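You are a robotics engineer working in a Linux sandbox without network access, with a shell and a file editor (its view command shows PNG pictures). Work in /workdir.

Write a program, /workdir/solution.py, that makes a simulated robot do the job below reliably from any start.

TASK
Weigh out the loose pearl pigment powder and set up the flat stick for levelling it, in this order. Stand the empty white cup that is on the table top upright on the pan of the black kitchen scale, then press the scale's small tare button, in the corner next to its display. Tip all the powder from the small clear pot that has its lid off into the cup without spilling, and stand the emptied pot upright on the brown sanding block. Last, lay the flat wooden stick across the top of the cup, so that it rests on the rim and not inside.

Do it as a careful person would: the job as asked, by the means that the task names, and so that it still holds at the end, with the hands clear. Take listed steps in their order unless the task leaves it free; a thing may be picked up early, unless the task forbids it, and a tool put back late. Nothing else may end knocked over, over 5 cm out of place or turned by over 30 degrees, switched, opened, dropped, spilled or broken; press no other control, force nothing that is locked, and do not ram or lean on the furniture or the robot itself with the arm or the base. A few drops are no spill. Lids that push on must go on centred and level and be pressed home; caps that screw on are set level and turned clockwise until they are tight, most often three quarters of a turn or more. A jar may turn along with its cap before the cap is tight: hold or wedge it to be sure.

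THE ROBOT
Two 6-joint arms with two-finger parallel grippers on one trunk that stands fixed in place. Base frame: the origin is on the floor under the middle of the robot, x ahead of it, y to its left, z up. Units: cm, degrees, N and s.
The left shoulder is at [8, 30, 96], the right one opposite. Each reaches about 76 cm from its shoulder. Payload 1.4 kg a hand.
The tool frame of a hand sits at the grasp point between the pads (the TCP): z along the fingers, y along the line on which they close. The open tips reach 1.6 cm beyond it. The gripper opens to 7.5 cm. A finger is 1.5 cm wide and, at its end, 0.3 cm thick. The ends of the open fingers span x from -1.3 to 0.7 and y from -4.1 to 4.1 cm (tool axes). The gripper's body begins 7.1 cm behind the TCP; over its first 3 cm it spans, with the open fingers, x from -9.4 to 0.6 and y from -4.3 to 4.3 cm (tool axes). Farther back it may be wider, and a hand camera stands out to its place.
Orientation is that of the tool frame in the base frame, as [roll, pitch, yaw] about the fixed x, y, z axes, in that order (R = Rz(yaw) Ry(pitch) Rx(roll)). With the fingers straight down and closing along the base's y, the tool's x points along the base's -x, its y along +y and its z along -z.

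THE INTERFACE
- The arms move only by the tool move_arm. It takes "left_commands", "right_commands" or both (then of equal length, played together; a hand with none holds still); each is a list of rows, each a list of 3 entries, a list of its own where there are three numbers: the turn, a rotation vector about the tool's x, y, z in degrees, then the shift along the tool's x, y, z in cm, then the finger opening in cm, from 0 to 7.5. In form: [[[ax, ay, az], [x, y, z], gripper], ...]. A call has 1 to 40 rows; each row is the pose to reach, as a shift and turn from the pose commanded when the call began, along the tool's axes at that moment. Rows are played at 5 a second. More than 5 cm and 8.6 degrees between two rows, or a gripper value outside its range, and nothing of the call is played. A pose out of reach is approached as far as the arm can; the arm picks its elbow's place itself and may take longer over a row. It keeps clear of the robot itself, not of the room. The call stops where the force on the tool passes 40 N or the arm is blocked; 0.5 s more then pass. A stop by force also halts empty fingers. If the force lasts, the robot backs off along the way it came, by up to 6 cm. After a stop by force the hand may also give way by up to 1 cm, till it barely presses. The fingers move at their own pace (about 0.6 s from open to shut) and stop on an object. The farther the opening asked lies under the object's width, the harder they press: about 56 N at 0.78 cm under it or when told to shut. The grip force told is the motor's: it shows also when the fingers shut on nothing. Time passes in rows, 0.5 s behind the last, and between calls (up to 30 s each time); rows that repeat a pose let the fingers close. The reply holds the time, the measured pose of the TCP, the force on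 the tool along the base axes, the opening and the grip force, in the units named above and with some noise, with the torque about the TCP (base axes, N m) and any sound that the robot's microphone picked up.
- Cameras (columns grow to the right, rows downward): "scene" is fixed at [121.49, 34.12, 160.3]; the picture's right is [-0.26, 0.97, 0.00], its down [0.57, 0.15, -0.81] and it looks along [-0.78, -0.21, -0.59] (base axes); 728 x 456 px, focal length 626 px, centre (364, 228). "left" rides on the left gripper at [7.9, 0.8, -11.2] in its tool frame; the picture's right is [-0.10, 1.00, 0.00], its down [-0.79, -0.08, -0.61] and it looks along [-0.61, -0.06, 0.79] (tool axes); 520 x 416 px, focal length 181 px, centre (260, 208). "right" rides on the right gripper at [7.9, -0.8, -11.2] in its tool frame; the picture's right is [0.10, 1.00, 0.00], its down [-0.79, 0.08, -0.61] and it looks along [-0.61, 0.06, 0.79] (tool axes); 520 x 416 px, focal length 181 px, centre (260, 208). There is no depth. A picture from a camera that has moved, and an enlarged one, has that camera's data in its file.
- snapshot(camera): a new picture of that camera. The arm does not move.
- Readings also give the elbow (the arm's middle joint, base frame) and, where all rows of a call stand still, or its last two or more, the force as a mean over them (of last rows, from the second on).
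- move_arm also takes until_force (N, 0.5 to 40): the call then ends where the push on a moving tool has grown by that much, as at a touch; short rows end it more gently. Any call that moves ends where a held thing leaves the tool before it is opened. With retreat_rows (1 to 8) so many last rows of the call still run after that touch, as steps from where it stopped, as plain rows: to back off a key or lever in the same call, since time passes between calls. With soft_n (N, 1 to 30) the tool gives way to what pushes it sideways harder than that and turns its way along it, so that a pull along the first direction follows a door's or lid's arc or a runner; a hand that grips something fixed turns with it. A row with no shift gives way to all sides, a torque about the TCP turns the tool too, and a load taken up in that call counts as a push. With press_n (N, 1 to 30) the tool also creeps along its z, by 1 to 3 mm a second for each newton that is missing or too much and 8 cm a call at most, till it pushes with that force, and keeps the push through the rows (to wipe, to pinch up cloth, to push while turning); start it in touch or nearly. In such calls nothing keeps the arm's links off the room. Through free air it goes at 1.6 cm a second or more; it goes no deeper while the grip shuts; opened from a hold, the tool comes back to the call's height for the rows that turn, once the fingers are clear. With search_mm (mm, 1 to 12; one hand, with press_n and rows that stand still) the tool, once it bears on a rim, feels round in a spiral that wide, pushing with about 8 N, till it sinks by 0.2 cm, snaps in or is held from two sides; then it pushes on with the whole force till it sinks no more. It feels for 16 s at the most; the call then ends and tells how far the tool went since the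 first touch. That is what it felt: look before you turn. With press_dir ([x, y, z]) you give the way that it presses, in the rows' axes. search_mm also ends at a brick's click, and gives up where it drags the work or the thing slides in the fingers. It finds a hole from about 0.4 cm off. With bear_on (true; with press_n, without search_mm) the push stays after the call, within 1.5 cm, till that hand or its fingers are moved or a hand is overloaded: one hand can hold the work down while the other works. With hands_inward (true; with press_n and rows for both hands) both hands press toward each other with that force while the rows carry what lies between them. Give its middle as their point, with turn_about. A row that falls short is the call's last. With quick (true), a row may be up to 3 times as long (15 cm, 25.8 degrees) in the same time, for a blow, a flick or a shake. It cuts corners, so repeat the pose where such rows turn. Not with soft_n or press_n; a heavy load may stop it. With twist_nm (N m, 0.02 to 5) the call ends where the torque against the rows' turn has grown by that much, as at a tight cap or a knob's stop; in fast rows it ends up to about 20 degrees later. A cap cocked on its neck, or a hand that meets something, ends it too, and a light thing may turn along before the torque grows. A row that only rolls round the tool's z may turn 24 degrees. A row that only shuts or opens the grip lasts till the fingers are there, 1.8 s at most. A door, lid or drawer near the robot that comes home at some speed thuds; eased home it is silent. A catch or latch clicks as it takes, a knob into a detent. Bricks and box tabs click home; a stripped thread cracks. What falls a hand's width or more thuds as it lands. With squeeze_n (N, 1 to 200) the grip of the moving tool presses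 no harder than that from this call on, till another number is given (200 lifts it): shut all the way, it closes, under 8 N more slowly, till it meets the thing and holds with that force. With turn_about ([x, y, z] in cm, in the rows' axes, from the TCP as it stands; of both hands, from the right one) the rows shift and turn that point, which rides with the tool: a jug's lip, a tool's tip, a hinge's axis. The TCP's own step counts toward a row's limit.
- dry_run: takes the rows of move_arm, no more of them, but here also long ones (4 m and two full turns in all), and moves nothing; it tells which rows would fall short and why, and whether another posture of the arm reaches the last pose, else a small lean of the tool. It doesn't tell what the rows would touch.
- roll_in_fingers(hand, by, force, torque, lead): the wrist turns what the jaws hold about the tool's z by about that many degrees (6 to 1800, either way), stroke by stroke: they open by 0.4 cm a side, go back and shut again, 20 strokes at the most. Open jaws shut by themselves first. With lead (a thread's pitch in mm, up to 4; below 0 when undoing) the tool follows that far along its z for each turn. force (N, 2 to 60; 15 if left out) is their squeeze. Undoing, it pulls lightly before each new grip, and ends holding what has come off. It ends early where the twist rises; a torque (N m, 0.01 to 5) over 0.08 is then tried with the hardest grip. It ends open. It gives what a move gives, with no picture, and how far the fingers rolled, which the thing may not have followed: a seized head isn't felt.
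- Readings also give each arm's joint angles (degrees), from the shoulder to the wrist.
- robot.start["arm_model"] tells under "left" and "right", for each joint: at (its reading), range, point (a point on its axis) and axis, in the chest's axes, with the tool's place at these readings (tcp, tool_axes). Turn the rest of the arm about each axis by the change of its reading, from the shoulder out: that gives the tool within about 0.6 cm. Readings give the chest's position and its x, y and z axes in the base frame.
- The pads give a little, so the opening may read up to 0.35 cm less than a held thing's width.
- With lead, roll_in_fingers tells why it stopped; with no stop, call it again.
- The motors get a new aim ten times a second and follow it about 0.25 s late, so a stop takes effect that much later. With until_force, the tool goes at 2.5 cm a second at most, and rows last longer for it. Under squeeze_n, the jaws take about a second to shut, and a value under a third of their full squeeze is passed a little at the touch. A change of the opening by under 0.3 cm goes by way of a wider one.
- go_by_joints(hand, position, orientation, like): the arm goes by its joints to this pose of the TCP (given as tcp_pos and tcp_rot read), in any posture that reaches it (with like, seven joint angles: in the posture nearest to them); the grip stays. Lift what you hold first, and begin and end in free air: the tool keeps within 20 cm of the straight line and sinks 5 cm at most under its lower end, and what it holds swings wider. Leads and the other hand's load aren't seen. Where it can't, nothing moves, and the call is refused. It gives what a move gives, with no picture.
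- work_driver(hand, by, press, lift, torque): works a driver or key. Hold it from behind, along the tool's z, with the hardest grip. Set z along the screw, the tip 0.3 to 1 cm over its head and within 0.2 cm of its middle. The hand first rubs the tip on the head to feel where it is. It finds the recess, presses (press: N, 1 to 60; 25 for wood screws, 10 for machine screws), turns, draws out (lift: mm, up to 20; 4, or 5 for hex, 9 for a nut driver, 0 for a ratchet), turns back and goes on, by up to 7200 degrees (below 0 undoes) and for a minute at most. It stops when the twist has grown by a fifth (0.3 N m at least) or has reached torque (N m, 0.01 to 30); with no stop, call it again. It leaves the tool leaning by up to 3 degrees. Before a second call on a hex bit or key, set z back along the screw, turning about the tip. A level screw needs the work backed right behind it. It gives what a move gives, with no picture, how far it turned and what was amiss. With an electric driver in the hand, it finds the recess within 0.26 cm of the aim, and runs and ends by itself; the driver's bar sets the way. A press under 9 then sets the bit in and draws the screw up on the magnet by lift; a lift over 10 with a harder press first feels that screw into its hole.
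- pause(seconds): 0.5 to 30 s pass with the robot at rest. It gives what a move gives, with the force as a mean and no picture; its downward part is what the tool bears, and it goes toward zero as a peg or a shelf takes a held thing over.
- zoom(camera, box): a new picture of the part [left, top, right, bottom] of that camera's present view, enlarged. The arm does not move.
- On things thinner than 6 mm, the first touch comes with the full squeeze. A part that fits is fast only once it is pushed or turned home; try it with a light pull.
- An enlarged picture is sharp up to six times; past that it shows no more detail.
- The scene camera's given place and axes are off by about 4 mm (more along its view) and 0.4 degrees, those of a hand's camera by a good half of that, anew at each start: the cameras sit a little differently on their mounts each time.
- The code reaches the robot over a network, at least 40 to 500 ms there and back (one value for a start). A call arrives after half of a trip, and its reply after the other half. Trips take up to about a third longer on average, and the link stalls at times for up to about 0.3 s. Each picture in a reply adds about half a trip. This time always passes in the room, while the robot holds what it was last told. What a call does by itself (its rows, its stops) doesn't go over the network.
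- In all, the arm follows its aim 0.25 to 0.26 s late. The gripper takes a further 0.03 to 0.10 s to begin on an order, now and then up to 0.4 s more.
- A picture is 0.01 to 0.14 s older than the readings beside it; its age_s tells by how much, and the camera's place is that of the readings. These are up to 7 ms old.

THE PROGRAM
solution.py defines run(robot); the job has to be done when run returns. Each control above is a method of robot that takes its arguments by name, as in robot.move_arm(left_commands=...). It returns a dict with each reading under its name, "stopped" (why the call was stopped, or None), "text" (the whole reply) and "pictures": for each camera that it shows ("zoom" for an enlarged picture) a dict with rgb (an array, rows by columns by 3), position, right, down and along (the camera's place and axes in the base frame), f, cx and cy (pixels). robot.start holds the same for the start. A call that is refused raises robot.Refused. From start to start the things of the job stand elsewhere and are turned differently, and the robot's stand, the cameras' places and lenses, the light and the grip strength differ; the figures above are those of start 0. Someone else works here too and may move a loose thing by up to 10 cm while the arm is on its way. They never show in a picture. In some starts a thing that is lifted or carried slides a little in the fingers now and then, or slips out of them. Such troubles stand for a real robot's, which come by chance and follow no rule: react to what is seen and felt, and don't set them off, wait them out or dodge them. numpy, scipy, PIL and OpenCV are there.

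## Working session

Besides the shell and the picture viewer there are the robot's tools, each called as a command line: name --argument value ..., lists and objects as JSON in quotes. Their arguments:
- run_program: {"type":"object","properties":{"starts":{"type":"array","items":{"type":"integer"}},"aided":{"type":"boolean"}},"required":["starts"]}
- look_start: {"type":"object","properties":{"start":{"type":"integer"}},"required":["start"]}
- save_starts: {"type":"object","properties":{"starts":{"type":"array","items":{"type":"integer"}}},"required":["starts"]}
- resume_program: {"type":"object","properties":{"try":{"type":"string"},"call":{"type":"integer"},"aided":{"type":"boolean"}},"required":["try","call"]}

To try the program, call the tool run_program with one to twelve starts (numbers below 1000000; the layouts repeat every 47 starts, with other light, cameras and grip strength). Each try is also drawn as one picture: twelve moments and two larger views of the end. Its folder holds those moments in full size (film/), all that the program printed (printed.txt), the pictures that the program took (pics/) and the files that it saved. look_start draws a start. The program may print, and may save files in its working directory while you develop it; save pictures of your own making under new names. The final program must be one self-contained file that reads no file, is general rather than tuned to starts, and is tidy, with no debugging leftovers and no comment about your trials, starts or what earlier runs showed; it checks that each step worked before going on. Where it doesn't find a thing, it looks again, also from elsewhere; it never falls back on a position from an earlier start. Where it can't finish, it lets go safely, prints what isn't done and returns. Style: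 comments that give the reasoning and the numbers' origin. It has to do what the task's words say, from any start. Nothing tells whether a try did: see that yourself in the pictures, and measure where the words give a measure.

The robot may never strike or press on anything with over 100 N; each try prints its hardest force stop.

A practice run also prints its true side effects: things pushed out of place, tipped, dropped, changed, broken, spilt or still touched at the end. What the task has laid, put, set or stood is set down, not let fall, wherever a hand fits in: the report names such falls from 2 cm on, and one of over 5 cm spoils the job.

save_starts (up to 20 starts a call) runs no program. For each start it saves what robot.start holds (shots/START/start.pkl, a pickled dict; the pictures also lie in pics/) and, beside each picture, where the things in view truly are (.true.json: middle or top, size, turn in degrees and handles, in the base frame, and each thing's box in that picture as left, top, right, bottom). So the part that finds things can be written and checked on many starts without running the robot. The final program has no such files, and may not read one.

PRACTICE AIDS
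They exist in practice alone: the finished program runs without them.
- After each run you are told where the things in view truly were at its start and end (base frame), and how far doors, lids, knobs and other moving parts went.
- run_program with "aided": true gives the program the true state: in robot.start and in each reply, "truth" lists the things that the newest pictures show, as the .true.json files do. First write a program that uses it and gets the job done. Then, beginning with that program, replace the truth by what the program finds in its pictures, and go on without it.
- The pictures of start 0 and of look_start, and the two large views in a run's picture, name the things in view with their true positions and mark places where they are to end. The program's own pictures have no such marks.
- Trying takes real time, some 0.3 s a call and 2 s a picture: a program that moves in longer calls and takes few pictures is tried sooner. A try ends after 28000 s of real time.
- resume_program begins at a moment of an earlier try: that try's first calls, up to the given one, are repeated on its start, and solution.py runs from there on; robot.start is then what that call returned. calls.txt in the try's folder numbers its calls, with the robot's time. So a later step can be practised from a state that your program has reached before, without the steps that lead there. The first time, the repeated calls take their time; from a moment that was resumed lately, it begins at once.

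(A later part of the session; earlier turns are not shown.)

```bash
cd /workdir && sh dev/build.sh; cat dev/parts/40_plan.py; cat dev/parts/42_pour.py
```

```text
# ---------------------------------------------------------------------------------------------------- planning
# Plans are ranked by a cost, in which 1 is a small drawback, 10 a near miss and infinity a refusal.


def clearance(points, radii, things, weight=1.0):
    """The least distance, for each set of balls, to the things and the bench."""
    least = np.minimum(points[..., 2] - BENCH, FAR - points[..., 0])
    for thing in things:
        least = np.minimum(least, thing.distance(points))
    return ((least - radii) * weight).min(-1)


def cost_of(arm, ways, gap, things, want=2.0, need=0.4):
    """The cost of each way (..., m, 4, 4) of the tool, by its room in the reach and to the things.

    The calibrated hand is good to about 0.4 cm, so that much room is needed; room beyond `want` is no gain.
    The fingertips have to go near things and are placed by sight, so they get by with under half of it.
    """
    flat = ways.reshape(-1, 4, 4)
    ease, clear = arm.ease(flat), np.full(len(flat), -9.0)
    if (ease > 0).any():
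        points, radii = arm.balls(flat[ease > 0], gap)
        clear[ease > 0] = clearance(points, radii, things, weight=np.where(radii < 0.5, 2.2, 1))
    ease, clear = (a.reshape(ways.shape[:-2]).min(-1) for a in (ease, clear))
    cost = 3 * np.clip(1 - ease, 0, 1) ** 2 + 10 * np.clip((want - clear) / (want - need), 0, 1) ** 2
    return np.where((ease > 0.1) & (clear > need), cost, np.inf)


def cheapest(plans, complaint):
    """The best of these (cost, ...) without its cost."""
    plans = [plan for plan in plans if np.isfinite(plan[0])]
    if not plans:
        raise Trouble(complaint)
    best = min(plans, key=lambda plan: plan[0])
    note("plan", best[0], best[1].side, "of", len(plans))
    return best[1:]


def thinned(arm, joints):
    """Drop the joint steps that move the tool by under 1.5 cm, as each would take a row's time."""
    frames, keep, last = arm.forward(joints), [], arm.forward(arm.q)
    for k, frame in enumerate(frames):
        if len(line(last, frame, 1.5)) > 1 or k == len(frames) - 1:
            keep.append(k)
            last = frame
    return joints[keep]


def route(arm, goal, things):
    """Joint readings that take the empty hand to a pose: directly if that is clear, else by two waypoints.

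    A moving arm trails and cuts corners, so it keeps 3.5 cm off things, except where it begins or ends nearer.
    """
    start, end = arm.q, arm.readings_for(goal)
    random = np.random.default_rng(0)
    thirds, t = np.linspace(start, end, 4), np.linspace(0, 1, 13)[1:, None]
    ends = clearance(*arm.balls(arm.true_pose(np.array([start, end])), arm.grip), things)
    options = []
    for spread in (0, 8, 16, 30):  # degrees by which the waypoints may stray
        keys = np.repeat(thirds[None], 120 if spread else 1, 0)
        vias = (keys[:, 1:3] + spread * random.normal(size=(len(keys), 2, 6))).clip(arm.low + 4, arm.high - 4)
        vias[..., 2] = vias[..., 2].clip(min(50, start[2], end[2]))  # no needless stretching of the elbow
        keys[:, 1:3] = vias
        ways = (keys[:, :-1, None] + t * np.diff(keys, axis=1)[:, :, None]).reshape(len(keys), -1, 6)
        frames = arm.true_pose(ways.reshape(-1, 6))
        clear = clearance(*arm.balls(frames, arm.grip), things).reshape(len(keys), -1)
        apart = cdist(frames[:, :3, 3], [arm.now[:3, 3], goal[:3, 3]])
        wanted = (ends + 0.15 * apart).min(1).clip(max=3.5).reshape(len(keys), -1)
        lack = (wanted - clear).clip(0).max(1)
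        cost = 100 * lack + np.linalg.norm(np.diff(keys, axis=1), axis=2).sum(1) / 3
        options += zip(cost, lack, clear.min(1), ways)
        _, lack, least, way = min(options, key=lambda option: option[0])
        if lack < 0.3:
            break
    note("route", arm.side, np.array([lack, least]), ends)
    if least < min(0.8, ends.min() - 0.2):
        raise Trouble("there is no clear way for the %s arm" % arm.side)
    # Ease into the end and wait there, so that the arm is still for the picture that follows.
    return np.vstack([thinned(arm, way[:-2]), way[-3] + np.outer([0.4, 0.7, 0.9, 1, 1, 1], way[-1] - way[-3])])


class Grip:
    """One manner of holding a thing, in its variants.

    `ways` are tool poses in the thing's frame, from the hold back to a stand-off; `cost` ranks them. `opening`
    is that of the approach, and `held` the span of finger gaps that mean the thing is between the pads. Squeezes
    of 20 and 25 N hold a few grams very firmly and spare the thin plastic.
    """

    def __init__(self, use):
        back = np.array([0, 1.5, 3, 4.5])[:, None]
        if use == "cup":
            # At 8.8 cm it is wider than the hand opens, so its wall is pinched just under the rim, with the
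            # fingers rolled to the wall's slope. A steep hand is best, but only a flat one reaches far. The
            # fingertip's square corner dips in so far that the rim cuts it in a chord of 4.2 cm, centred on the
            # pinch, as a longer chord tilts the cup. But it dips 1.4 cm at least, since a stretched arm's height
            # is 0.5 cm in doubt, and it goes no more than 0.8 cm past the cup's middle, or 0 if reach is short.
            side, pitch, past = grid([-1, 1], np.arange(30, 83, 2.5), [0.8, 0]).T
            axes = about(0, -side * 6) @ pointing(0 * pitch, pitch)
            ahead, deep, _ = 2.1 * heading(180 - 2 * pitch).T
            corner = np.c_[np.minimum(ahead, past), side * 3.95, 9.5 - deep.clip(1.4)]
            holds, away = pose(axes, corner - axes @ (0.7, 0, 1.6)), back * (-0.4, 0, 1)
            self.cost, self.opening, self.squeeze, self.held = pitch / 4 - 3 * past, 3.0, 20, (0.1, 1.8)
        elif use == "pour":
            # Level and low on the pot: a roll of the wrist then tips it, and the fingers are far from its mouth.
            pitch = np.array([90.0, 82, 75])
            holds = pose(pointing(0 * pitch, pitch), (-0.4, 0, 1.8))
            away = np.array([(0, 0, 0), (-2, 0, 0.5), (-4, 0, 1.5), (-6, 0, 3)])
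            self.cost, self.opening, self.squeeze, self.held = 0 * pitch, 7.5, 25, (4.3, 6.0)
        elif use == "pot":
            # Slanting, since the camera under a level hand would hit the bench beside the low block.
            pitch = np.arange(30, 66, 2.5)
            holds, away = pose(pointing(0 * pitch, pitch), (-0.5, 0, 2.3)), back * (-0.7, 0, 1)
            self.cost, self.opening, self.squeeze, self.held = abs(pitch - 50) / 10, 7.5, 25, (4.3, 6.0)
        elif use == "pot on its side":
            # Across the body of a fallen pot, from any slant that lets the hand stand it up afterwards.
            pitch = np.arange(-60, 111, 10.0)
            axes = pointing(0 * pitch, pitch)
            holds, away = pose(axes, 2.0 * UP - 0.3 * axes[:, :, 2]), -1.2 * back * axes[:, None, :, 2]
            self.cost, self.opening, self.squeeze, self.held = abs(pitch - 60) / 60, 7.0, 25, (4.3, 6.0)
        elif use == "pot by its rim":
            # For a pot that stands too close to something for the open hand: the fingertips pinch its neck.
            side, pitch = grid([-1, 1], np.arange(20, 66, 5)).T
            axes = pointing(0 * pitch, pitch)
            holds = pose(axes, np.outer(side, (0, 2.35, 0)) + (0.2, 0, 3.2) - axes @ (0.7, 0, 1.6))
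            away = back * (-0.4, 0, 1)
            self.cost, self.opening, self.squeeze, self.held = pitch / 10, 2.0, 20, (0.05, 1.2)
        else:
            # The stick, by its flats, near an end: that stands out over the tin, and later over the cup's rim.
            # It is too thin to show in the finger gap, so only the pictures tell whether it is held.
            yaw, roll = grid(np.arange(-90, 91, 15), [-90, 90]).T
            holds = pose(pointing(yaw, 90 + 0 * yaw, roll), (-8.3, 0, 0.3))
            away = np.array([0, -1.5, -3.5, -5.5])[:, None] * heading(yaw)[:, None] + np.outer([0, 0, 0.3, 2], UP)
            self.cost, self.opening, self.squeeze, self.held = abs(yaw) / 90, 3.0, 20, (-1, 0.6)
        self.ways = shifted(holds[:, None], away)

    def holds(self, gap):
        return self.held[0] < gap < self.held[1]


def level_under(thing, things):
    """The height of the bench, or of what stands on it, below a thing."""
    return max([BENCH] + [t.top[2] for t in things if t.distance(thing.foot * (1, 1, 0) + t.top[2] * UP) < 1])


def drawn_in(arm, frame):
    """The pose, moved towards the arm's base if it is within 1.2 cm of the full stretch, where a hand hardly rises."""
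    return shifted(frame, -max(0, 1.2 - arm.true_angles(frame)[1]) * heading(bearing(frame[:3, 3] - arm.base)))


def plan_carry(arm, thing, grip, hold, goal, things):
    """(Cost, tool poses) that lift a held thing and swing it round the arm's base to above `goal`.

    A low way is preferred, so long as the thing keeps 1.3 cm off the others even if it sags 2.2 cm in the grip.
    """
    plans = [(np.inf, None)]
    a, b, gap = thing.frame @ hold, goal @ hold, np.mean(grip.held)
    need = min(0.4, clearance(*arm.balls(a, gap), things) - 0.2)  # a hand in a tight spot must be let out of it
    n = int(np.linalg.norm((b - a)[:3, 3]) / 1.5 + np.linalg.norm(turn_of(np.linalg.inv(a) @ b)) / 6) + 2
    for rise in (1.8, 3.5, 5.5, 8, 11, 15):
        level = max(level_under(thing, things), goal[2, 3]) + rise
        tops = [drawn_in(arm, shifted(a, (level - thing.foot[2]) * UP)), shifted(b, (level - goal[2, 3]) * UP)]
        swings = [bearing(top[:3, 3] - arm.base) for top in tops]
        if thing.lies:  # it is righted on the way up
            tops[0][:3, :3] = about(2, swings[0] - swings[1]) @ b[:3, :3]
        unswung = [pose(about(2, -swing)) @ shifted(top, -arm.base) for top, swing in zip(tops, swings)]
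        over = pose(about(2, np.linspace(*swings, n + 1)[1:]), arm.base) @ blend(*unswung, n)
        way = np.concatenate([line(a, tops[0]), over, line(tops[1], shifted(b, 1.5 * UP))])
        cost = cost_of(arm, way[None], gap, things, need=need)[0]
        if np.isfinite(cost):
            clear, sagged = (clearance(apply(poses @ np.linalg.inv(hold), thing.solid(1.5)), 0, things)
                             for poses in (way, shifted(over, -2.2 * UP)))
            wanted = np.minimum(1.3, 0.4 * cdist(way[:, :3, 3], [a[:3, 3], b[:3, 3]]).min(1))
            cost += rise / 2 + 20 * (wanted - clear).clip(0).max() + 3 * max(0, 1.3 - sagged.min())
            plans.append((cost if clear.min() > -0.2 else np.inf, np.concatenate([line(a, tops[0]), over])))
    return min(plans, key=lambda plan: plan[0])


def plan_put(arm, thing, grip, way, spot, things):
    """(Cost, carry, tool poses from the release back) to stand a held thing on a spot, turned as suits the arm."""
    turns = np.arange(-180, 180, 10)
    goals = pose(about(2, thing.yaw + turns), spot)
    puts = goals[:, None] @ way
    costs = cost_of(arm, puts, grip.opening, things) + abs(turns) / 90
    plans = [(np.inf, None, None)]
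    for k in np.argsort(costs)[:min(4, np.isfinite(costs).sum())]:
        cost, carry = plan_carry(arm, thing, grip, way[0], goals[k], things)
        plans.append((costs[k] + cost, carry, puts[k]))
    return min(plans, key=lambda plan: plan[0])


def plan_take(arms, thing, uses, things, then):
    """(Arm, the thing as turned for the grip, grip, way) for the first of these uses that works.

    `then` gives the cost of what is to follow. The nearer arm and a hand that points away from it are preferred.
    """
    frames = thing.frame @ pose(about(2, np.arange(-180, 180, 10 if thing.kind in ROUND else 180)))
    plans = []
    for grip in map(Grip, uses):
        picks = frames[:, None, None] @ grip.ways
        for arm in arms:
            reach = thing.foot - arm.base
            costs = cost_of(arm, picks, grip.opening, things) + grip.cost + np.linalg.norm(reach) / 15
            costs += abs(wrap(bearing(picks[..., 0, :3, 2]) - bearing(reach))) / 90
            for j, way in enumerate(grip.ways):
                i = costs[:, j].argmin()
                if np.isfinite(costs[i, j]):
                    turned = Thing(thing.kind, frames[i])
                    plans.append((costs[i, j] + then(arm, turned, grip, way), arm, turned, grip, way))
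        if any(np.isfinite(plan[0]) for plan in plans):
            break
    return cheapest(plans, "no arm can both take the %s and bring it where it is to go" % thing.kind)


def plan_press(arms, button, things):
    """(Arm, tool poses from the touch upward) that set the shut fingertips steeply on the button."""
    plans = []
    for arm in arms:
        aside, pitch = grid(np.arange(-90, 91, 10), np.arange(0, 46, 5)).T
        axes = pointing(bearing(button - arm.base) + aside, pitch)
        touches = pose(axes, button - axes @ (0.2, 0, 1.6))
        ways = shifted(touches[:, None], np.outer([0, 1, 2.5, 4], UP))
        cost = cost_of(arm, ways, 0.0, things, want=1.7, need=1.0) + abs(pitch - 10) / 10 + abs(aside) / 60
        plans.append((cost.min(), arm, ways[cost.argmin()]))
    return cheapest(plans, "no arm can reach the tare button")


def tipped(cup, tilt, side, yaw, height):
    """(Poses of the pot tilted towards `side`, the lowest points of its lip), these `height` over the cup's rim."""
    mouth, tall = 2.45, SIZES["pot"][2]
    axes = about(2, yaw) @ turn(tilt[..., None] * heading(side + 90))
    lip = (axes @ (mouth * heading(side) + tall * UP)[..., None])[..., 0]
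    # Powder leaves with some way on it, so the lip is 0.7 cm short of the cup's middle while it flows; upside
    # down, the whole mouth is centred. Until the pot lies level, its foot too has to be over the rim.
    short = np.interp(tilt, [110, 180], [0.7, mouth])
    height = np.maximum(height, 1.8 + tall * np.cos(np.radians(tilt)))
    spout = cup.top + height[..., None] * UP - short[..., None] * heading(yaw + side)
    return pose(axes, spout - lip), spout


def pour_costs(arm, hold, cup, things, cells):
    """For each (tilt, side, yaw) of the pot: (the cost, the lip's best height), low but with the hand clear."""
    cost, heights = np.full(len(cells), np.inf), np.zeros(len(cells))
    for height in (2.0, 3.0, 4.0, 5.0, 6.5):
        todo = np.flatnonzero(cost > 0.25 * height)
        pots, spouts = tipped(cup, *cells[todo].T, height)
        ease = arm.ease(pots @ hold)
        todo, pots, spouts, ease = (a[ease > 0.3] for a in (todo, pots, spouts, ease))
        if not len(todo):
            continue
        points, radii = arm.balls(pots @ hold, 5.4)
        clear = clearance(points, radii, things)
        # From a tilt of 70 degrees on powder may fall, and no part of the hand may be under the lip.
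        offset = points - spouts[:, None]
        stream = np.hypot(np.hypot(offset[..., 0], offset[..., 1]), 3 * offset[..., 2].clip(0)) - radii
        stream = np.where(cells[todo, 0] >= 70, stream.min(1), np.inf)
        here = 0.25 * height + np.clip(1 - ease, 0, 1) + sum(2 * np.clip(2 - a, 0, 2) ** 2 for a in (clear, stream))
        better = (here < cost[todo]) & (clear >= 1) & (stream >= 1)
        cost[todo[better]], heights[todo[better]] = here[better], height
    return cost, heights


def plan_pour(arm, hold, cup, things):
    """(Cost, tool poses 10 degrees apart) from upright beside the cup to as near upside down as the arm can.

    The pot may tilt to any side and turn about the upright meanwhile; the smoothest chain of poses is taken.
    """
    tilts = np.arange(0, 171, 10.0)
    cells = grid(tilts, np.arange(-75, 76, 7.5), np.arange(-120, 121, 10.0) + bearing(cup.foot - arm.base))
    cost, heights = pour_costs(arm, hold, cup, things, cells)
    poses = tipped(cup, *cells.T, heights)[0] @ hold
    joints = arm.inverse(poses)[0].reshape(len(tilts), -1, 6)
    cost, poses = cost.reshape(len(tilts), -1), poses.reshape(len(tilts), -1, 4, 4)
    turns = cells[:cost.shape[1], 1:]
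    jump = cdist(turns, turns, "chebyshev") > 20
    totals, came = [cost[0]], []
    for k in range(1, len(tilts)):
        options = np.where(jump, np.inf, totals[-1][:, None] + cdist(joints[k - 1], joints[k], "sqeuclidean") / 400)
        totals.append(cost[k] + options.min(0))
        came.append(options.argmin(0))
    worth = [total.min() - 0.7 * tilt for total, tilt in zip(totals, tilts)]  # tilt outweighs all but a near miss
    last = int(np.argmin(worth))
    if tilts[last] < 130 or np.isinf(worth[last]):  # the wall must slope by 40 degrees for powder to slide off
        return np.inf, None
    chain = [totals[last].argmin()]
    for options in came[:last][::-1]:
        chain.append(options[chain[-1]])
    return worth[last], poses[np.arange(last + 1), chain[::-1]]
```

run_program --starts '[1012,1015,1071]' --aided true

```text
start 1012: the program ran to its end; ended at 526 s after 208 calls; force stops 0; side effects: none; picture: runs/057_start1012/film.png
truly, at the start (base frame, cm): mixing cup middle [64.9, 23.6, 94.7], turned 156.0 degrees; kitchen scale pan top [52.8, -0.9, 91.8], turned -90.0 degrees; kitchen scale tare button middle [42.4, -6.4, 91.9], slid to -0.0 (shut 0.0, open 0.2); pearl pigment pot middle [55.3, -19.3, 104.0], turned -55.0 degrees; sanding block middle [56.9, -36.1, 91.5], turned -6.0 degrees; stir stick middle [48.0, 24.1, 101.9], turned -105.0 degrees; lid middle [42.0, -17.9, 90.5], turned -90.0 degrees; gloss paint tin middle [48.0, 24.1, 95.9], turned -90.0 degrees; gloss paint tin middle [55.0, -17.9, 95.9], turned -90.0 degrees; kitchen scale middle [51.0, -0.9, 90.9], turned -90.0 degrees; mixing drawer middle [56.5, -51.8, 76.5], slid to 0.0 (shut 0.0, open 38.0); glove drawer middle [56.4, -0.5,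 76.5], slid to 0.0 (shut 0.0, open 38.0); clamp drawer middle [56.5, 60.2, 76.5], slid to 0.0 (shut 0.0, open 38.0)
truly, at the end (base frame, cm): mixing cup middle [52.6, -0.7, 96.5], turned 121.0 degrees; kitchen scale tare button middle [42.4, -6.4, 91.9], slid to -0.0 (shut 0.0, open 0.2); pearl pigment pot middle [57.2, -36.1, 95.2], turned -24.0 degrees; sanding block middle [56.9, -36.1, 91.5], turned -6.0 degrees; stir stick middle [52.1, -0.5, 101.4], turned -105.0 degrees
truly, parts that move: kitchen scale tare button slides from 0 (shut) to 2 (open) mm: -0 at the start, -0 to 2 on the way, -0 at the end; mixing drawer slides from 0 (shut) to 380 (open) mm: 0 at the start, 0 to 0 on the way, 0 at the end; glove drawer slides from 0 (shut) to 380 (open) mm: 0 at the start, 0 to 0 on the way, 0 at the end; clamp drawer slides from 0 (shut) to 380 (open) mm: 0 at the start, 0 to 0 on the way, 0 at the end
Done: the powder is in the tared cup, the pot is on the block and the stick lies across the rim.

start 1015: the program ran to its end; ended at 384 s after 166 calls; force stops 0; side effects: none; picture: runs/057_start1015/film.png
truly, at the start (base frame, cm): mixing cup middle [71.1, 22.4, 94.7], turned 127.0 degrees; kitchen scale pan top [57.8, 3.8, 91.8], turned -90.0 degrees; kitchen scale tare button middle [47.4, -1.7, 91.9], slid to -0.0 (shut 0.0, open 0.2); pearl pigment pot middle [60.9, -12.3, 104.0], turned -81.0 degrees; sanding block middle [47.6, -26.5, 91.5], turned 71.0 degrees; stir stick middle [53.0, 28.8, 101.9], turned -105.0 degrees; lid middle [47.0, -13.2, 90.5], turned -90.0 degrees; gloss paint tin middle [53.0, 28.8, 95.9], turned -90.0 degrees; mixing drawer middle [61.5, -36.8, 76.5], slid to 0.0 (shut 0.0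, open 38.0); gloss paint tin middle [60.0, -13.2, 95.9], turned -90.0 degrees; glove drawer middle [61.4, 14.5, 76.5], slid to 0.0 (shut 0.0, open 38.0); kitchen scale middle [56.0, 3.8, 90.9], turned -90.0 degrees
truly, at the end (base frame, cm): mixing cup middle [57.5, 3.6, 96.5], turned 116.0 degrees; kitchen scale pan top [57.8, 3.8, 91.8], turned -90.0 degrees; kitchen scale tare button middle [47.4, -1.7, 91.9], slid to -0.0 (shut 0.0, open 0.2); pearl pigment pot middle [47.5, -26.5, 95.2], turned -64.0 degrees; sanding block middle [47.6, -26.5, 91.5], turned 71.0 degrees; stir stick middle [57.5, 3.7, 101.4], turned -105.0 degrees
truly, parts that move: kitchen scale tare button slides from 0 (shut) to 2 (open) mm: -0 at the start, -0 to 2 on the way, -0 at the end; mixing drawer slides from 0 (shut) to 380 (open) mm: 0 at the start, 0 to 0 on the way, 0 at the end; glove drawer slides from 0 (shut) to 380 (open) mm: 0 at the start, 0 to 0 on the way, 0 at the end; heat gun fan turns from 0 (shut) to 360 (open) degrees: 0 at the start, 0 to 0 on the way, 0 at the end
Done: the powder is in the tared cup, the pot is on the block and the stick lies across the rim.

start 1071: the program ran to its end; ended at 608 s after 267 calls; force stops 0; side effects: none; picture: runs/057_start1071/film.png
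truly, at the start (base frame, cm): mixing cup middle [76.6, 12.6, 94.7], turned -4.0 degrees; kitchen scale pan top [57.8, 2.2, 91.8], turned -90.0 degrees; kitchen scale tare button middle [47.4, -3.3, 91.9], slid to -0.0 (shut 0.0, open 0.2); pearl pigment pot middle [57.9, -13.7, 104.0], turned 4.0 degrees; sanding block middle [61.9, -31.8, 91.5], turned 125.0 degrees; stir stick middle [53.0, 27.2, 101.9], turned -105.0 degrees; lid middle [47.0, -14.8, 90.5], turned -90.0 degrees; gloss paint tin middle [53.0, 27.2, 95.9], turned -90.0 degrees; gloss paint tin middle [60.0, -14.8, 95.9], turned -90.0 degrees; glove drawer middle [61.4, -15.5, 76.5], slid to 0.0 (shut 0.0, open 38.0); clamp drawer middle [61.5, 45.2, 76.5], slid to 0.0 (shut 0.0, open 38.0); kitchen scale middle [56.0, 2.2, 90.9], turned -90.0 degrees
truly, at the end (base frame, cm): mixing cup middle [57.7, 2.5, 96.5], turned 14.0 degrees; kitchen scale pan top [57.8, 2.2, 91.8], turned -90.0 degrees; kitchen scale tare button middle [47.4, -3.3, 91.9], slid to -0.0 (shut 0.0, open 0.2); pearl pigment pot middle [62.2, -31.7, 95.2], turned 94.0 degrees; sanding block middle [61.9, -31.8, 91.5], turned 125.0 degrees; stir stick middle [57.3, 2.5, 101.4], turned -105.0 degrees
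truly, parts that move: kitchen scale tare button slides from 0 (shut) to 2 (open) mm: -0 at the start, -0 to 2 on the way, -0 at the end; glove drawer slides from 0 (shut) to 380 (open) mm: 0 at the start, 0 to 0 on the way, 0 at the end; clamp drawer slides from 0 (shut) to 380 (open) mm: 0 at the start, 0 to 0 on the way, 0 at the end; mixing drawer slides from 0 (shut) to 380 (open) mm: 0 at the start, 0 to 0 on the way, 0 at the end; cam clamp lever turns from 0 (shut) to 90 (open) degrees: 0 at the start, 0 to 0 on the way, 0 at the end
Stopped: the things do not stay as they were set. Not done: the last check.
```

```bash
cd /workdir && ls runs/057_start1012 | head -20; grep -n "" runs/057_start1012/log.txt | sed -n 1,200p | cut -c1-220
```

```text
calls.txt
film
film.png
log.txt
look008.pkl
look016.pkl
look017.pkl
look018.pkl
look019.pkl
look020.pkl
look021.pkl
look022.pkl
look023.pkl
look024.pkl
look025.pkl
look026.pkl
look027.pkl
look028.pkl
look029.pkl
look030.pkl
1:seek tin 1 [(array([ 54.57, -18.27,  90.  ]), 0.37, np.False_)]
2:     #1 call 7 t=7 err 
3:seek tin 2 [(array([47.38, 23.69, 90.  ]), 0.33, np.False_)]
4:     #2 call 7 t=7 err 
5:seek cup [(array([64.18, 23.27, 90.  ]), 0.47, np.False_)]
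6:     #3 call 7 t=7 err [-0.72 -0.33  0.05]
7:seek scale [(array([50.42, -1.22, 90.  ]), 0.53, np.False_)]
8:     #4 call 7 t=7 err [-0.58 -0.32  0.  ]
9:seek stick [(array([ 47.44,  23.59, 101.8 ]), 0.57, np.False_)]
10:     #5 call 7 t=7 err [-0.56 -0.51  0.  ]
11:seek block [(array([ 56.51, -36.29,  90.  ]), 0.41, np.False_)]
12:     #6 call 7 t=7 err [-0.39 -0.19  0.  ]
13:seek lid [(array([ 41.61, -18.44,  90.  ]), 0.5, np.False_)]
14:     #7 call 7 t=7 err [-0.39 -0.54  0.05]
15:seek pot [(array([ 54.95, -19.67, 101.8 ]), 0.21, np.False_)]
16:     #8 call 7 t=7 err [-0.35 -0.37  0.  ]
17:route left [ 0.   10.09] [21.49 10.3 ]
18:route left [0.   9.11] [10.18 11.97]
19:route left [0.   9.61] [12.07  9.61]
20:cal [15, 26, 29] [2.08 1.08 1.1 ]
21:route left [0.  8.4] [8.9  8.72]
22:cal [15, 26, 29, 31] [1.99 1.38 1.06 1.31]
23:route left [0.   8.37] [ 8.18 12.54]
24:cal [15, 26, 29, 31, 38] [2.25 1.51 0.96 1.14 1.14]
25:route left [0.   9.06] [12.74  9.06]
26:cal [15, 26, 29, 31, 38, 29] [2.47 1.47 0.83 1.14 0.97 2.42]
27:route left [0.  7.2] [9.17 7.24]
28:cal [15, 26, 29, 31, 38, 29, 21] [2.2  1.36 0.77 1.06 1.13 2.78 1.09]
29:route left [0.   7.12] [ 7.27 13.27]
30:cal [15, 26, 29, 31, 38, 29, 21, 28] [1.97 1.32 0.68 1.1  1.76 2.81 1.08 1.87]
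31:route left [ 0.   12.59] [13.17 12.59]
32:cal [15, 26, 29, 31, 38, 29, 21, 28, 12] [1.89 1.28 0.74 1.21 2.01 2.9  1.22 1.63 1.27]
33:route left [0.   9.07] [12.44 20.48]
34:route right [ 0.  12.2] [21.33 12.64]
35:route right [0.   6.18] [12.67  6.18]
36:route right [0.   4.93] [6.28 4.93]
37:cal [15, 26, 29, 31, 38, 29, 21, 28, 12, 24, 38, 48] [2.1  1.33 0.89 1.16 2.04 2.86 1.06 1.74 1.38 1.16 0.98 1.62]
38:route right [0.   4.16] [4.07 6.98]
39:cal [15, 26, 29, 31, 38, 29, 21, 28, 12, 24, 38, 48, 49] [2.08 1.32 0.89 1.18 2.04 2.86 1.07 1.75 1.37 1.17 0.96 2.48 1.66]
40:route right [0.   4.17] [ 6.35 10.18]
41:cal [15, 26, 29, 31, 38, 29, 21, 28, 12, 24, 38, 48, 49, 60] [2.11 1.35 0.9  1.2  2.03 2.84 1.05 1.8  1.39 1.31 0.71 2.35 1.87 0.76]
42:route right [ 0.   10.94] [10.6  15.97]
43:cal [15, 26, 29, 31, 38, 29, 21, 28, 12, 24, 38, 48, 49, 60, 24] [2.11 1.3  0.87 1.16 2.05 2.85 1.06 1.7  1.37 0.53 0.94 2.69 1.81 0.73 1.19]
44:route right [ 0.   11.75] [15.8  11.75]
45:cal [15, 26, 29, 31, 38, 29, 21, 28, 12, 24, 38, 48, 49, 60, 24, 13] [2.1  1.31 0.89 1.15 2.05 2.87 1.07 1.71 1.37 1.1  0.78 2.72 1.81 0.85 1.9  2.01]
46:route right [0.   5.67] [11.75  5.67]
47:cal [15, 26, 29, 31, 38, 29, 21, 28, 12, 24, 38, 48, 49, 60, 24, 13, 35] [2.1  1.32 0.85 1.18 2.04 2.83 1.05 1.73 1.38 1.38 0.8  2.72 1.94 1.19 2.04 1.71 1.86]
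48:route right [0.   5.26] [5.6  5.26]
49:cal [15, 26, 29, 31, 38, 29, 21, 28, 12, 24, 38, 48, 49, 60, 24, 13, 35, 37] [2.09 1.32 0.83 1.19 2.03 2.81 1.05 1.74 1.38 1.47 0.8  2.79 1.89 1.37 2.07 1.61 1.74 1.21]
50:route right [0.  4.7] [ 4.89 20.74]
51:seek tin 1 [(array([ 54.46, -17.93,  90.  ]), 0.38, np.False_)]
52:     #9 call 47 t=134 err 
53:seek tin 2 [(array([47.44, 24.05, 90.  ]), 0.39, np.False_)]
54:     #10 call 47 t=134 err 
55:seek cup [(array([64.28, 23.53, 90.  ]), 0.47, np.False_)]
56:     #11 call 47 t=134 err [-0.62 -0.07  0.05]
57:seek scale [(array([50.41, -0.86, 90.  ]), 0.53, np.False_)]
58:     #12 call 47 t=134 err [-0.59  0.04  0.  ]
59:seek stick [(array([ 47.48,  23.93, 101.8 ]), 0.58, np.False_)]
60:     #13 call 47 t=134 err [-0.52 -0.17  0.  ]
61:seek block [(array([ 56.43, -35.87,  90.  ]), 0.49, np.False_)]
62:     #14 call 47 t=134 err [-0.47  0.23  0.  ]
63:seek lid [(array([ 41.52, -17.99,  90.  ]), 0.5, np.False_)]
64:     #15 call 47 t=134 err [-0.48 -0.09  0.05]
65:seek pot [(array([ 54.79, -19.34, 101.8 ]), 0.21, np.False_)]
66:     #16 call 47 t=134 err [-0.51 -0.04  0.  ]
67:plan 16.272073967633332 left of 53
68:route left [0.15 2.72] [20.08  2.72]
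69:no match left
70:far cup [64.73 23.42 90.  ] 0.31 near 0.31
71:look cup [64.71 23.45 90.  ] 0.31 outline 0.31 rise 0.0
72:     #17 call 51 t=152 True err [-0.19 -0.15  0.05]
73:  settle [0.07 0.07 0.2 ] [0.33 0.27 0.1 ] [ 12.54  43.16  48.97  53.66 128.29  52.89] [11.3, -4.4, 3.8]
74:  settled [ 0.04 -0.03 -0.04] 
75:far cup [64.34 23.48 90.  ] 0.35 near 0.35
76:look cup [64.34 23.48 90.  ] 0.35 outline 0.35 rise -0.22000000000000003
77:     #18 call 56 t=159 True err [-0.56 -0.12  0.05]
78:  settle [ 0.41 -0.06 -0.26] [ 0.26 -0.01 -0.17] [ 12.75  42.82  50.2   52.79 128.66  53.31] [6.9, -2.0, 2.7]
79:  settled [-0.02 -0.06 -0.3 ] 
80:    TRUTH cup [64.5 23.5 94.8] [90.0, 99.6] 150.0 1
81:gap 0.46
82:    TRUTH cup [64.8 23.4 97.9] [92.9, 102.8] 150.0 2
83:in hand cup [64.56 23.27 92.78] [-0.1  0.1 -0.3] [ 1.05  0.08 -0.01] 0.33
84:     #19 call 61 t=166 err [-0.26 -0.17 -0.27] expected err [-0.19 -0.11  0.04]
85:left behind False
86:release False 0
87:    TRUTH cup [52.2 -0.5 99.9] [95.1, 104.8] 120.0 1
88:no match left
89:far scale [50.41 -0.88 90.  ] 0.37 near 0.37
90:look scale [50.41 -0.88 90.  ] 0.37 outline 0.44 rise 0.21999999999999997
91:     #20 call 64 t=174 True err [-0.59  0.02  0.  ]
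92:in hand cup [51.79 -0.57 95.07] [0.16 0.11 0.09] [-0.03 -0.5   0.01] 0.44
93:     #21 call 64 t=174 err [-0.35 -0.13 -0.08] expected err [-0.43 -0.28 -0.17]
94:release False 0
95:    TRUTH cup [52.7 -0.9 97.9] [93.0, 102.7] 120.0 2
96:  settled [ 0.17 -0.15 -0.12] 
97:    TRUTH cup [52.4 -0.8 96.8] [92.0, 101.7] 120.0 1
98:  settled [0.01 0.08 0.03] 
99:    TRUTH cup [52.6 -0.7 96.5] [91.8, 101.3] 121.0 0
100:far cup [52.15 -0.81 91.8 ] 0.44 near 0.44
101:look cup [52.16 -0.81 91.8 ] 0.44 outline 0.45 rise 0.21999999999999997
102:     #22 call 70 t=183 True err [-0.44 -0.11  0.05]
103:plan 1.0 right of 2
104:route left [0.   3.97] [ 3.46 20.63]
105:route right [0.   4.05] [20.34  4.05]
106:cal [15, 26, 29, 31, 38, 29, 21, 28, 12, 24, 38, 48, 49, 60, 24, 13, 35, 37, 18] [2.09 1.25 0.79 1.15 2.04 2.82 1.07 1.64 1.35 1.22 0.7  3.03 1.77 1.61 1.5  2.05 1.79 1.19 1.75]
107:far scale [50.39 -0.93 90.  ] 0.43 near 0.43
108:look scale [50.39 -0.93 90.  ] 0.43 outline 0.43 rise 0.0
109:     #23 call 76 t=210 True err [-0.61 -0.03  0.  ]
110:far cup [51.96 -0.8  91.8 ] 0.49 near 0.5
111:look cup [52.   -0.68 91.8 ] 0.5 outline 0.52 rise 0.21999999999999997
112:     #24 call 76 t=210 True err [-0.6   0.02  0.05]
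113:  settle [-0.02  0.01 -0.31] [-0.17  0.04  0.14] [ 35.87  37.    62.95  72.87  83.58 -56.52] [5.0, 3.6, 1.6]
114:  settled [-0.02 -0.08  0.02] 
115:   heard: click
116:pressed [-0.08 -0.02  0.17] True
117:plan -88.15789746914153 left of 5
118:route right [0.   3.62] [ 3.46 21.12]
119:route left [0.   3.43] [20.73  3.43]
120:no match left
121:far pot [ 54.87 -19.45 101.8 ] 0.33 near 0.33
122:look pot [ 54.87 -19.45 101.8 ] 0.33 outline 0.49 rise 0.0
123:     #25 call 87 t=244 True err [-0.43 -0.15  0.  ]
124:  settled [ 0.03 -0.03 -0.06] 
125:far pot [ 54.72 -15.37 101.8 ] 0.23 near 0.2
126:look pot [ 54.85 -19.4  101.8 ] 0.2 outline 0.29 rise 0.0
127:     #26 call 91 t=249 True err [-0.45 -0.1   0.  ]
128:  settled [ 0.05 -0.08 -0.06] 
129:gap 5.27
130:    TRUTH pot [ 55.3 -19.5 104.9] [102.6, 107.2] -56.0 2
131:in hand pot [ 52.88 -16.68 105.06] [-3.41  0.18  2.09] [ 3.97 29.98  1.15] 0.49
132:     #27 call 95 t=255 err [-1.77  1.85  2.02] expected err [-0.37  0.09  0.15]
133:left behind False
134:   heard: click
135:    TRUTH pot [ 56.8 -21.5 105.8] [102.4, 109.2] -57.0 32
136:    TRUTH pot [ 57.7 -22.9 104. ] [101.8, 106.2] -57.0 0
137:far pot [ 57.21 -22.91 101.8 ] 0.32 near -0.27
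138:look pot [ 57.21 -22.91 101.8 ] 0.32 outline 0.4 rise 0.0
139:     #28 call 100 t=265 True err [-0.49 -0.01  0.  ]
140:plan -87.33814744871422 right of 5
141:route left [0.   0.39] [-0.37 20.37]
142:route right [0.2 3.3] [21.25  3.45]
143:no match right
144:far pot [ 57.17 -22.91 101.8 ] 0.34 near 0.34
145:look pot [ 57.17 -22.91 101.8 ] 0.34 outline 0.41 rise 0.21999999999999997
146:     #29 call 107 t=296 True err [-0.53 -0.01  0.  ]
147:  settled [-0.03  0.19  0.06] 
148:far pot [ 57.19 -22.86 101.8 ] 0.25 near 0.25
149:look pot [ 57.19 -22.86 101.8 ] 0.25 outline 0.34 rise -0.22000000000000003
150:     #30 call 111 t=301 True err [-0.51  0.04  0.  ]
151:  settled [-0.05  0.14 -0.16] 
152:    TRUTH pot [ 57.7 -22.7 104. ] [101.8, 106.2] -58.0 0
153:gap 5.3
154:    TRUTH pot [ 57.5 -22.7 106. ] [103.8, 108.3] -58.0 0
155:in hand pot [ 56.98 -22.76 103.9 ] [-0.    0.2  -0.02] [0.16 0.35 0.  ] 0.34
156:     #31 call 115 t=307 err [-0.49 -0.06  0.1 ] expected err [-0.47 -0.25  0.11]
157:left behind False
158:    TRUTH pot [ 54.1  -3.6 107.5] [105.2, 109.7] -25.0 1
159:no match right
160:far cup [51.9  -0.52 91.8 ] 0.38 near 0.38
161:look cup [51.91 -0.52 91.8 ] 0.38 outline 0.38 rise 0.0
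162:     #32 call 118 t=314 True err [-0.69  0.18  0.05]
163:in hand pot [ 53.46  -3.49 105.25] [0.06 0.02 0.05] [ 1.11 -0.79  0.  ] 0.27
164:     #33 call 118 t=314 err [-0.63  0.06 -0.05] expected err [-0.67  0.06 -0.1 ]
165:    TRUTH pot [ 53.1  -1.  108. ] [104.4, 111.5] 41.0 149
166:    TRUTH pot [ 52.7  -0.9 107.8] [104.7, 110.8] 35.0 161
167:    TRUTH pot [ 52.6  -0.8 107. ] [104.0, 110.0] 35.0 162
168:tipped 160 [-0.1  -0.01 -0.05] True
169:    TRUTH pot [ 54.   -3.2 105.3] [102.9, 107.8] -24.0 5
170:no match right
171:in hand pot [ 53.43  -3.43 103.11] [0.08 0.11 0.02] [-0.45  0.49 -0.02] 0.27
172:     #34 call 124 t=337 err [-0.51 -0.09  0.  ] expected err [-0.49 -0.26 -0.01]
173:release False 0
174:    TRUTH pot [ 54.9 -18.  107.1] [104.8, 109.4] -24.0 1
175:no match right
176:in hand pot [ 54.38 -18.1  104.93] [-0.1  -0.08 -0.08] [-0.77  0.76  0.  ] 0.26
177:     #35 call 127 t=342 err [-0.52 -0.06  0.02] expected err [-0.5   0.03  0.11]
178:release False 0
179:    TRUTH pot [ 55.  -17.9 105.5] [103.3, 107.8] -25.0 1
180:  settled [-0.02  0.05  0.07] 
181:    TRUTH pot [ 55.  -17.8 104.3] [102.0, 106.5] -24.0 1
182:  settled [0.05 0.02 0.  ] 
183:    TRUTH pot [ 55.  -17.8 104. ] [101.8, 106.2] -24.0 0
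184:far pot [ 54.64 -17.85 101.8 ] 0.3 near 0.3
185:look pot [ 54.64 -17.85 101.8 ] 0.3 outline 0.43 rise 0.0
186:     #36 call 133 t=351 True err [-0.36 -0.05  0.  ]
187:plan 5.196003425636396 right of 14
188:route right [0.   2.24] [3.46 2.24]
189:cal [15, 26, 29, 31, 38, 29, 21, 28, 12, 24, 38, 48, 49, 60, 24, 13, 35, 37, 18, 22] [2.11 1.25 0.81 1.14 2.05 2.83 1.06 1.63 1.35 1.1  0.73 3.12 1.77 1.43 1.42 2.16 1.86 1.26 1.7  1.4 ]
190:far pot [ 54.48 -17.82 101.8 ] 0.1 near 0.1
191:look pot [ 54.48 -17.82 101.8 ] 0.1 outline 0.36 rise 0.0
192:     #37 call 136 t=358 True err [-0.52 -0.02  0.  ]
193:  settle [ 0.01  0.02 -0.37] [-0.18  0.53  0.09] [15.45 14.96 86.12 27.32 93.72  2.39] [3.5, 1.6, 2.6]
194:  settle [ 0.04 -0.04 -0.32] [-0.12  0.52 -0.1 ] [15.4  15.   85.96 27.44 93.74  2.18] [-0.2, 0.2, -1.3]
195:  settled [ 0.07 -0.    0.08] 
196:far pot [ 54.64 -17.84 101.8 ] 0.34 near 0.34
197:look pot [ 54.64 -17.84 101.8 ] 0.34 outline 0.43 rise 0.0
198:     #38 call 142 t=365 True err [-0.36 -0.04  0.  ]
199:  settled [-0.09  0.02  0.08] 
200:gap 5.26
```

```bash
cd /workdir && cat dev/dl.py; python3 dev/dl.py 057_start1012:27 ; cat dev/parts/25_view.py
```

```text
# show dumped looks: python3 dev/dl.py RUN:N RUN:N ...
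exec(open('/workdir/dev/load.py').read())
import zlib
def dumped(run,n):
    d=glob.glob(f'/workdir/runs/{run}')[0]
    what,name,V,args,things,tr=pickle.loads(zlib.decompress(open(f'{d}/look{int(n):03d}.pkl','rb').read()))
    views=[]
    for rgb,frame,lens,depth in V:
        v=View.__new__(View); v.arm=rgb.shape[:2]==(416,520); v.shape=rgb.shape[:2]; v.frame=v.given=frame; v.lens=lens; v.raw=rgb; v.white=np.float32([200]*3); v.depth=np.float32(depth); v.maps={}
        views.append(v)
    return what,name,views,args,{k:Thing(*t) for k,t in things.items()},tr
if __name__=='__main__':
    ims=[];lab=[]
    for a in sys.argv[1:]:
        if a.startswith('-'): continue
        r,n=a.split(':'); what,name,views,args,things,tr=dumped(r,n)
        for v in views:
            im=np.ascontiguousarray(v.rgb[...,::-1]).copy()
            if '-h' in sys.argv: im[v.hidden]=im[v.hidden]*0.7+np.array([60,0,0])
            t=things.get(name)
            if what=='hand': t=Thing(t.kind,args[1] if args[1] is not None else args[0])
            if t and '-n' not in sys.argv: draw(im,v,t)
            if im.shape[1]>600 and im.shape[1]<800: im=im[:,79:649]
            ims.append(cv2.resize(im,(570,456))); lab.append(a+' '+name)
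    mont(ims,min(len(ims),2 if len(ims)<=4 else 3 if len(ims)==6 and '-3' in sys.argv else 2),'/workdir/dev/m0.png',lab)


# ---------------------------------------------------------------------------------------------------- pictures

NOTHING = 1e3  # the depth of a pixel that nothing hides


class View:
    """A picture with the best known pose of its camera (x right, y down, z along).

    `correct` turns the camera's pose as given into that pose; `holder` is the arm that carries the camera.
    """

    def __init__(self, picture, correct, arms, holder=None):
        self.arm, self.q = holder, holder.q if holder else None
        self.raw, self.shape = picture["rgb"], picture["rgb"].shape[:2]
        axes = np.transpose([picture[k] for k in ("right", "down", "along")])
        self.given = pose(Rotation.from_matrix(axes).as_matrix(), picture["position"])
        self.frame, self.correct = correct(self.given), correct
        f, cx, cy = picture["f"], picture["cx"] - 0.5, picture["cy"] - 0.5  # OpenCV counts from a pixel's middle
        self.lens = np.array([[f, 0, cx], [0, f, cy], [0, 0, 1]])
        # Exposure and colour cast vary. The palest part of a picture is the white bench, so that is set to 1.
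        sample = self.raw[::4, ::4].reshape(-1, 3)
        palest = sample[sample[:, 2] >= np.percentile(sample[:, 2], 85)]
        self.white = np.float32(np.median(palest, axis=0).clip(20))
        self.depth = self.arms_depth = self.depth_of(np.concatenate([arm.body() for arm in arms]))
        self.maps = {}

    @property
    def colour(self):
        return self.raw / self.white

    @property
    def rgb(self):
        return np.uint8((200 * self.colour).clip(0, 255))

    @property
    def eye(self):
        return self.frame[:3, 3]

    @property
    def hidden(self):
        return self.depth < NOTHING

    def project(self, points, frame=None):
        """(Pixels, depths); points behind the camera land far outside the picture."""
        frame = self.frame if frame is None else frame
        p = (points - frame[:3, 3]) @ (frame[:3, :3] @ self.lens.T)
        depth = np.maximum(p[..., 2], 0.5)
        return np.where(p[..., 2:] > 0.5, p[..., :2] / depth[..., None], -1e4), depth

    def rays(self, pixels):
        pixels = np.concatenate([pixels, np.ones(np.shape(pixels)[:-1] + (1,))], -1)
        return pixels @ (self.frame[:3, :3] @ np.linalg.inv(self.lens)).T

    def on_bench(self, pixels):
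        rays = self.rays(pixels)
        return self.eye + rays * ((BENCH - self.eye[2]) / rays[..., 2:])

    def depth_of(self, balls):
        """For each pixel, the depth from which on these balls (x, y, z, radius) hide things."""
        pixels, depths = self.project(balls[:, :3])
        out = np.full(self.shape, NOTHING, np.float32)
        for k in np.argsort(-depths):
            if depths[k] > balls[k, 3] + 0.5 and abs(pixels[k]).max() < 5e3:
                size = int(self.lens[0, 0] * balls[k, 3] / depths[k])
                # 0.8 cm deeper than it is, so that a ball does not hide what merely touches it.
                cv2.circle(out, pixels[k].astype(int).tolist(), size, depths[k] + 0.8, -1)
        return out

    def cover(self, things):
        """Mark what the arms and these things hide. Balls of 0.7 cm close the gaps in a grid of 1 cm."""
        points = np.concatenate([np.zeros((0, 3))] + [apply(thing.frame, thing.solid()) for thing in things])
        self.depth = np.minimum(self.arms_depth, self.depth_of(np.c_[points, np.full(len(points), 0.7)]))

    def sees(self, points):
        """The pixels of these points, and whether they are in the picture and not hidden."""
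        pixels, depth = self.project(points)
        pixels = np.float32(pixels)
        return pixels, cv2.remap(self.depth, pixels, None, cv2.INTER_NEAREST) > depth

    def edges(self, blur):
        """Edge directions as vectors at twice their angle, so that light and dark sides count alike.

        A white cup on a white bench has faint edges, so all that stand out from the grain get about the length
        1. Shadows and shading are told from edges by being just as steep in a much softer copy.
        """
        if blur not in self.maps:
            sigma = max(0.7, blur / 4)
            planes = cv2.split(np.sqrt(self.colour))
            square, soft = (sum((cv2.Sobel(plane, -1, 0, 1) - 1j * cv2.Sobel(plane, -1, 1, 0)) ** 2
                                for plane in (cv2.GaussianBlur(plane, (0, 0), s) for plane in planes))
                            for s in (sigma, 3 * sigma + 1))
            power = abs(square)
            sharp = (power - 1.5 * abs(soft)).clip(0)
            grain = 3 * float(np.percentile(power[::3, ::3], 35)) + 0.002
            crest = cv2.dilate(sharp, np.ones((3, 3)))
            unit = square / (power + 1e-9) * sharp / (0.7 * sharp + 0.3 * crest + grain)
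            field = cv2.GaussianBlur(np.float32(np.dstack([unit.real, unit.imag])), (0, 0), blur) * blur ** 0.7
            self.maps[blur] = field / np.linalg.norm(field, axis=2, keepdims=True).clip(1)
        return self.maps[blur]

    def paint(self, name, per_cm):
        """How far, from 0 to 1, each pixel is "dark", "pale", "warm" (wood, cork, yellow) or on a dark "line".

        The bench has lightness 1 and warmth 0. Each limit is a ramp, so that glare or shade costs only a little.
        """
        size = 2 * int(0.3 * per_cm + 1) + 1 if name == "line" else 0  # twice the width of the pot's black ring
        if (name, size) not in self.maps:
            red, _, blue = np.moveaxis(cv2.GaussianBlur(self.colour, (0, 0), 0.55), 2, 0) + 0.02
            warmth, light = 1 - blue / red, np.maximum(red, blue)
            if name == "line":
                around = cv2.morphologyEx(light, cv2.MORPH_CLOSE, np.ones((size, size)))
                ramps = [(0.95 - light / around) / 0.25, (0.6 - light) / 0.15]
            else:
                burnt = np.clip(self.raw[..., 0] / 13 - 18, 0, 1)  # red stops at about 250, which hides some warmth
                ramps = {"dark": [(0.55 - light) / 0.2, (0.45 - warmth) / 0.15],
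                         "pale": [(light - 0.25) / 0.15, (0.22 - abs(warmth)) / 0.08],
                         "warm": [(light - 0.25) / 0.1, (warmth - 0.1) / 0.1 + burnt]}[name]
            self.maps[name, size] = np.float32(np.prod(np.clip(ramps, 0, 1), axis=0))
        return self.maps[name, size]


def mosaic(plain, tiles):
    """The detail of four quarter zooms, by rows, on the colours of the plain picture.

    Each zoom has its own exposure, and one that is mostly dark background burns out the light things in it.
    """
    rgb = cv2.resize(np.float32(plain["rgb"]), [2 * n for n in tiles[0]["rgb"].shape[1::-1]])
    for part, tile in zip([part for half in np.vsplit(rgb, 2) for part in np.hsplit(half, 2)], tiles):
        sharp = np.float32(tile["rgb"]) + 1
        part[:] = sharp * cv2.GaussianBlur(part, (0, 0), 4) / cv2.GaussianBlur(sharp, (0, 0), 4)
    return dict(tiles[0], rgb=rgb)
```

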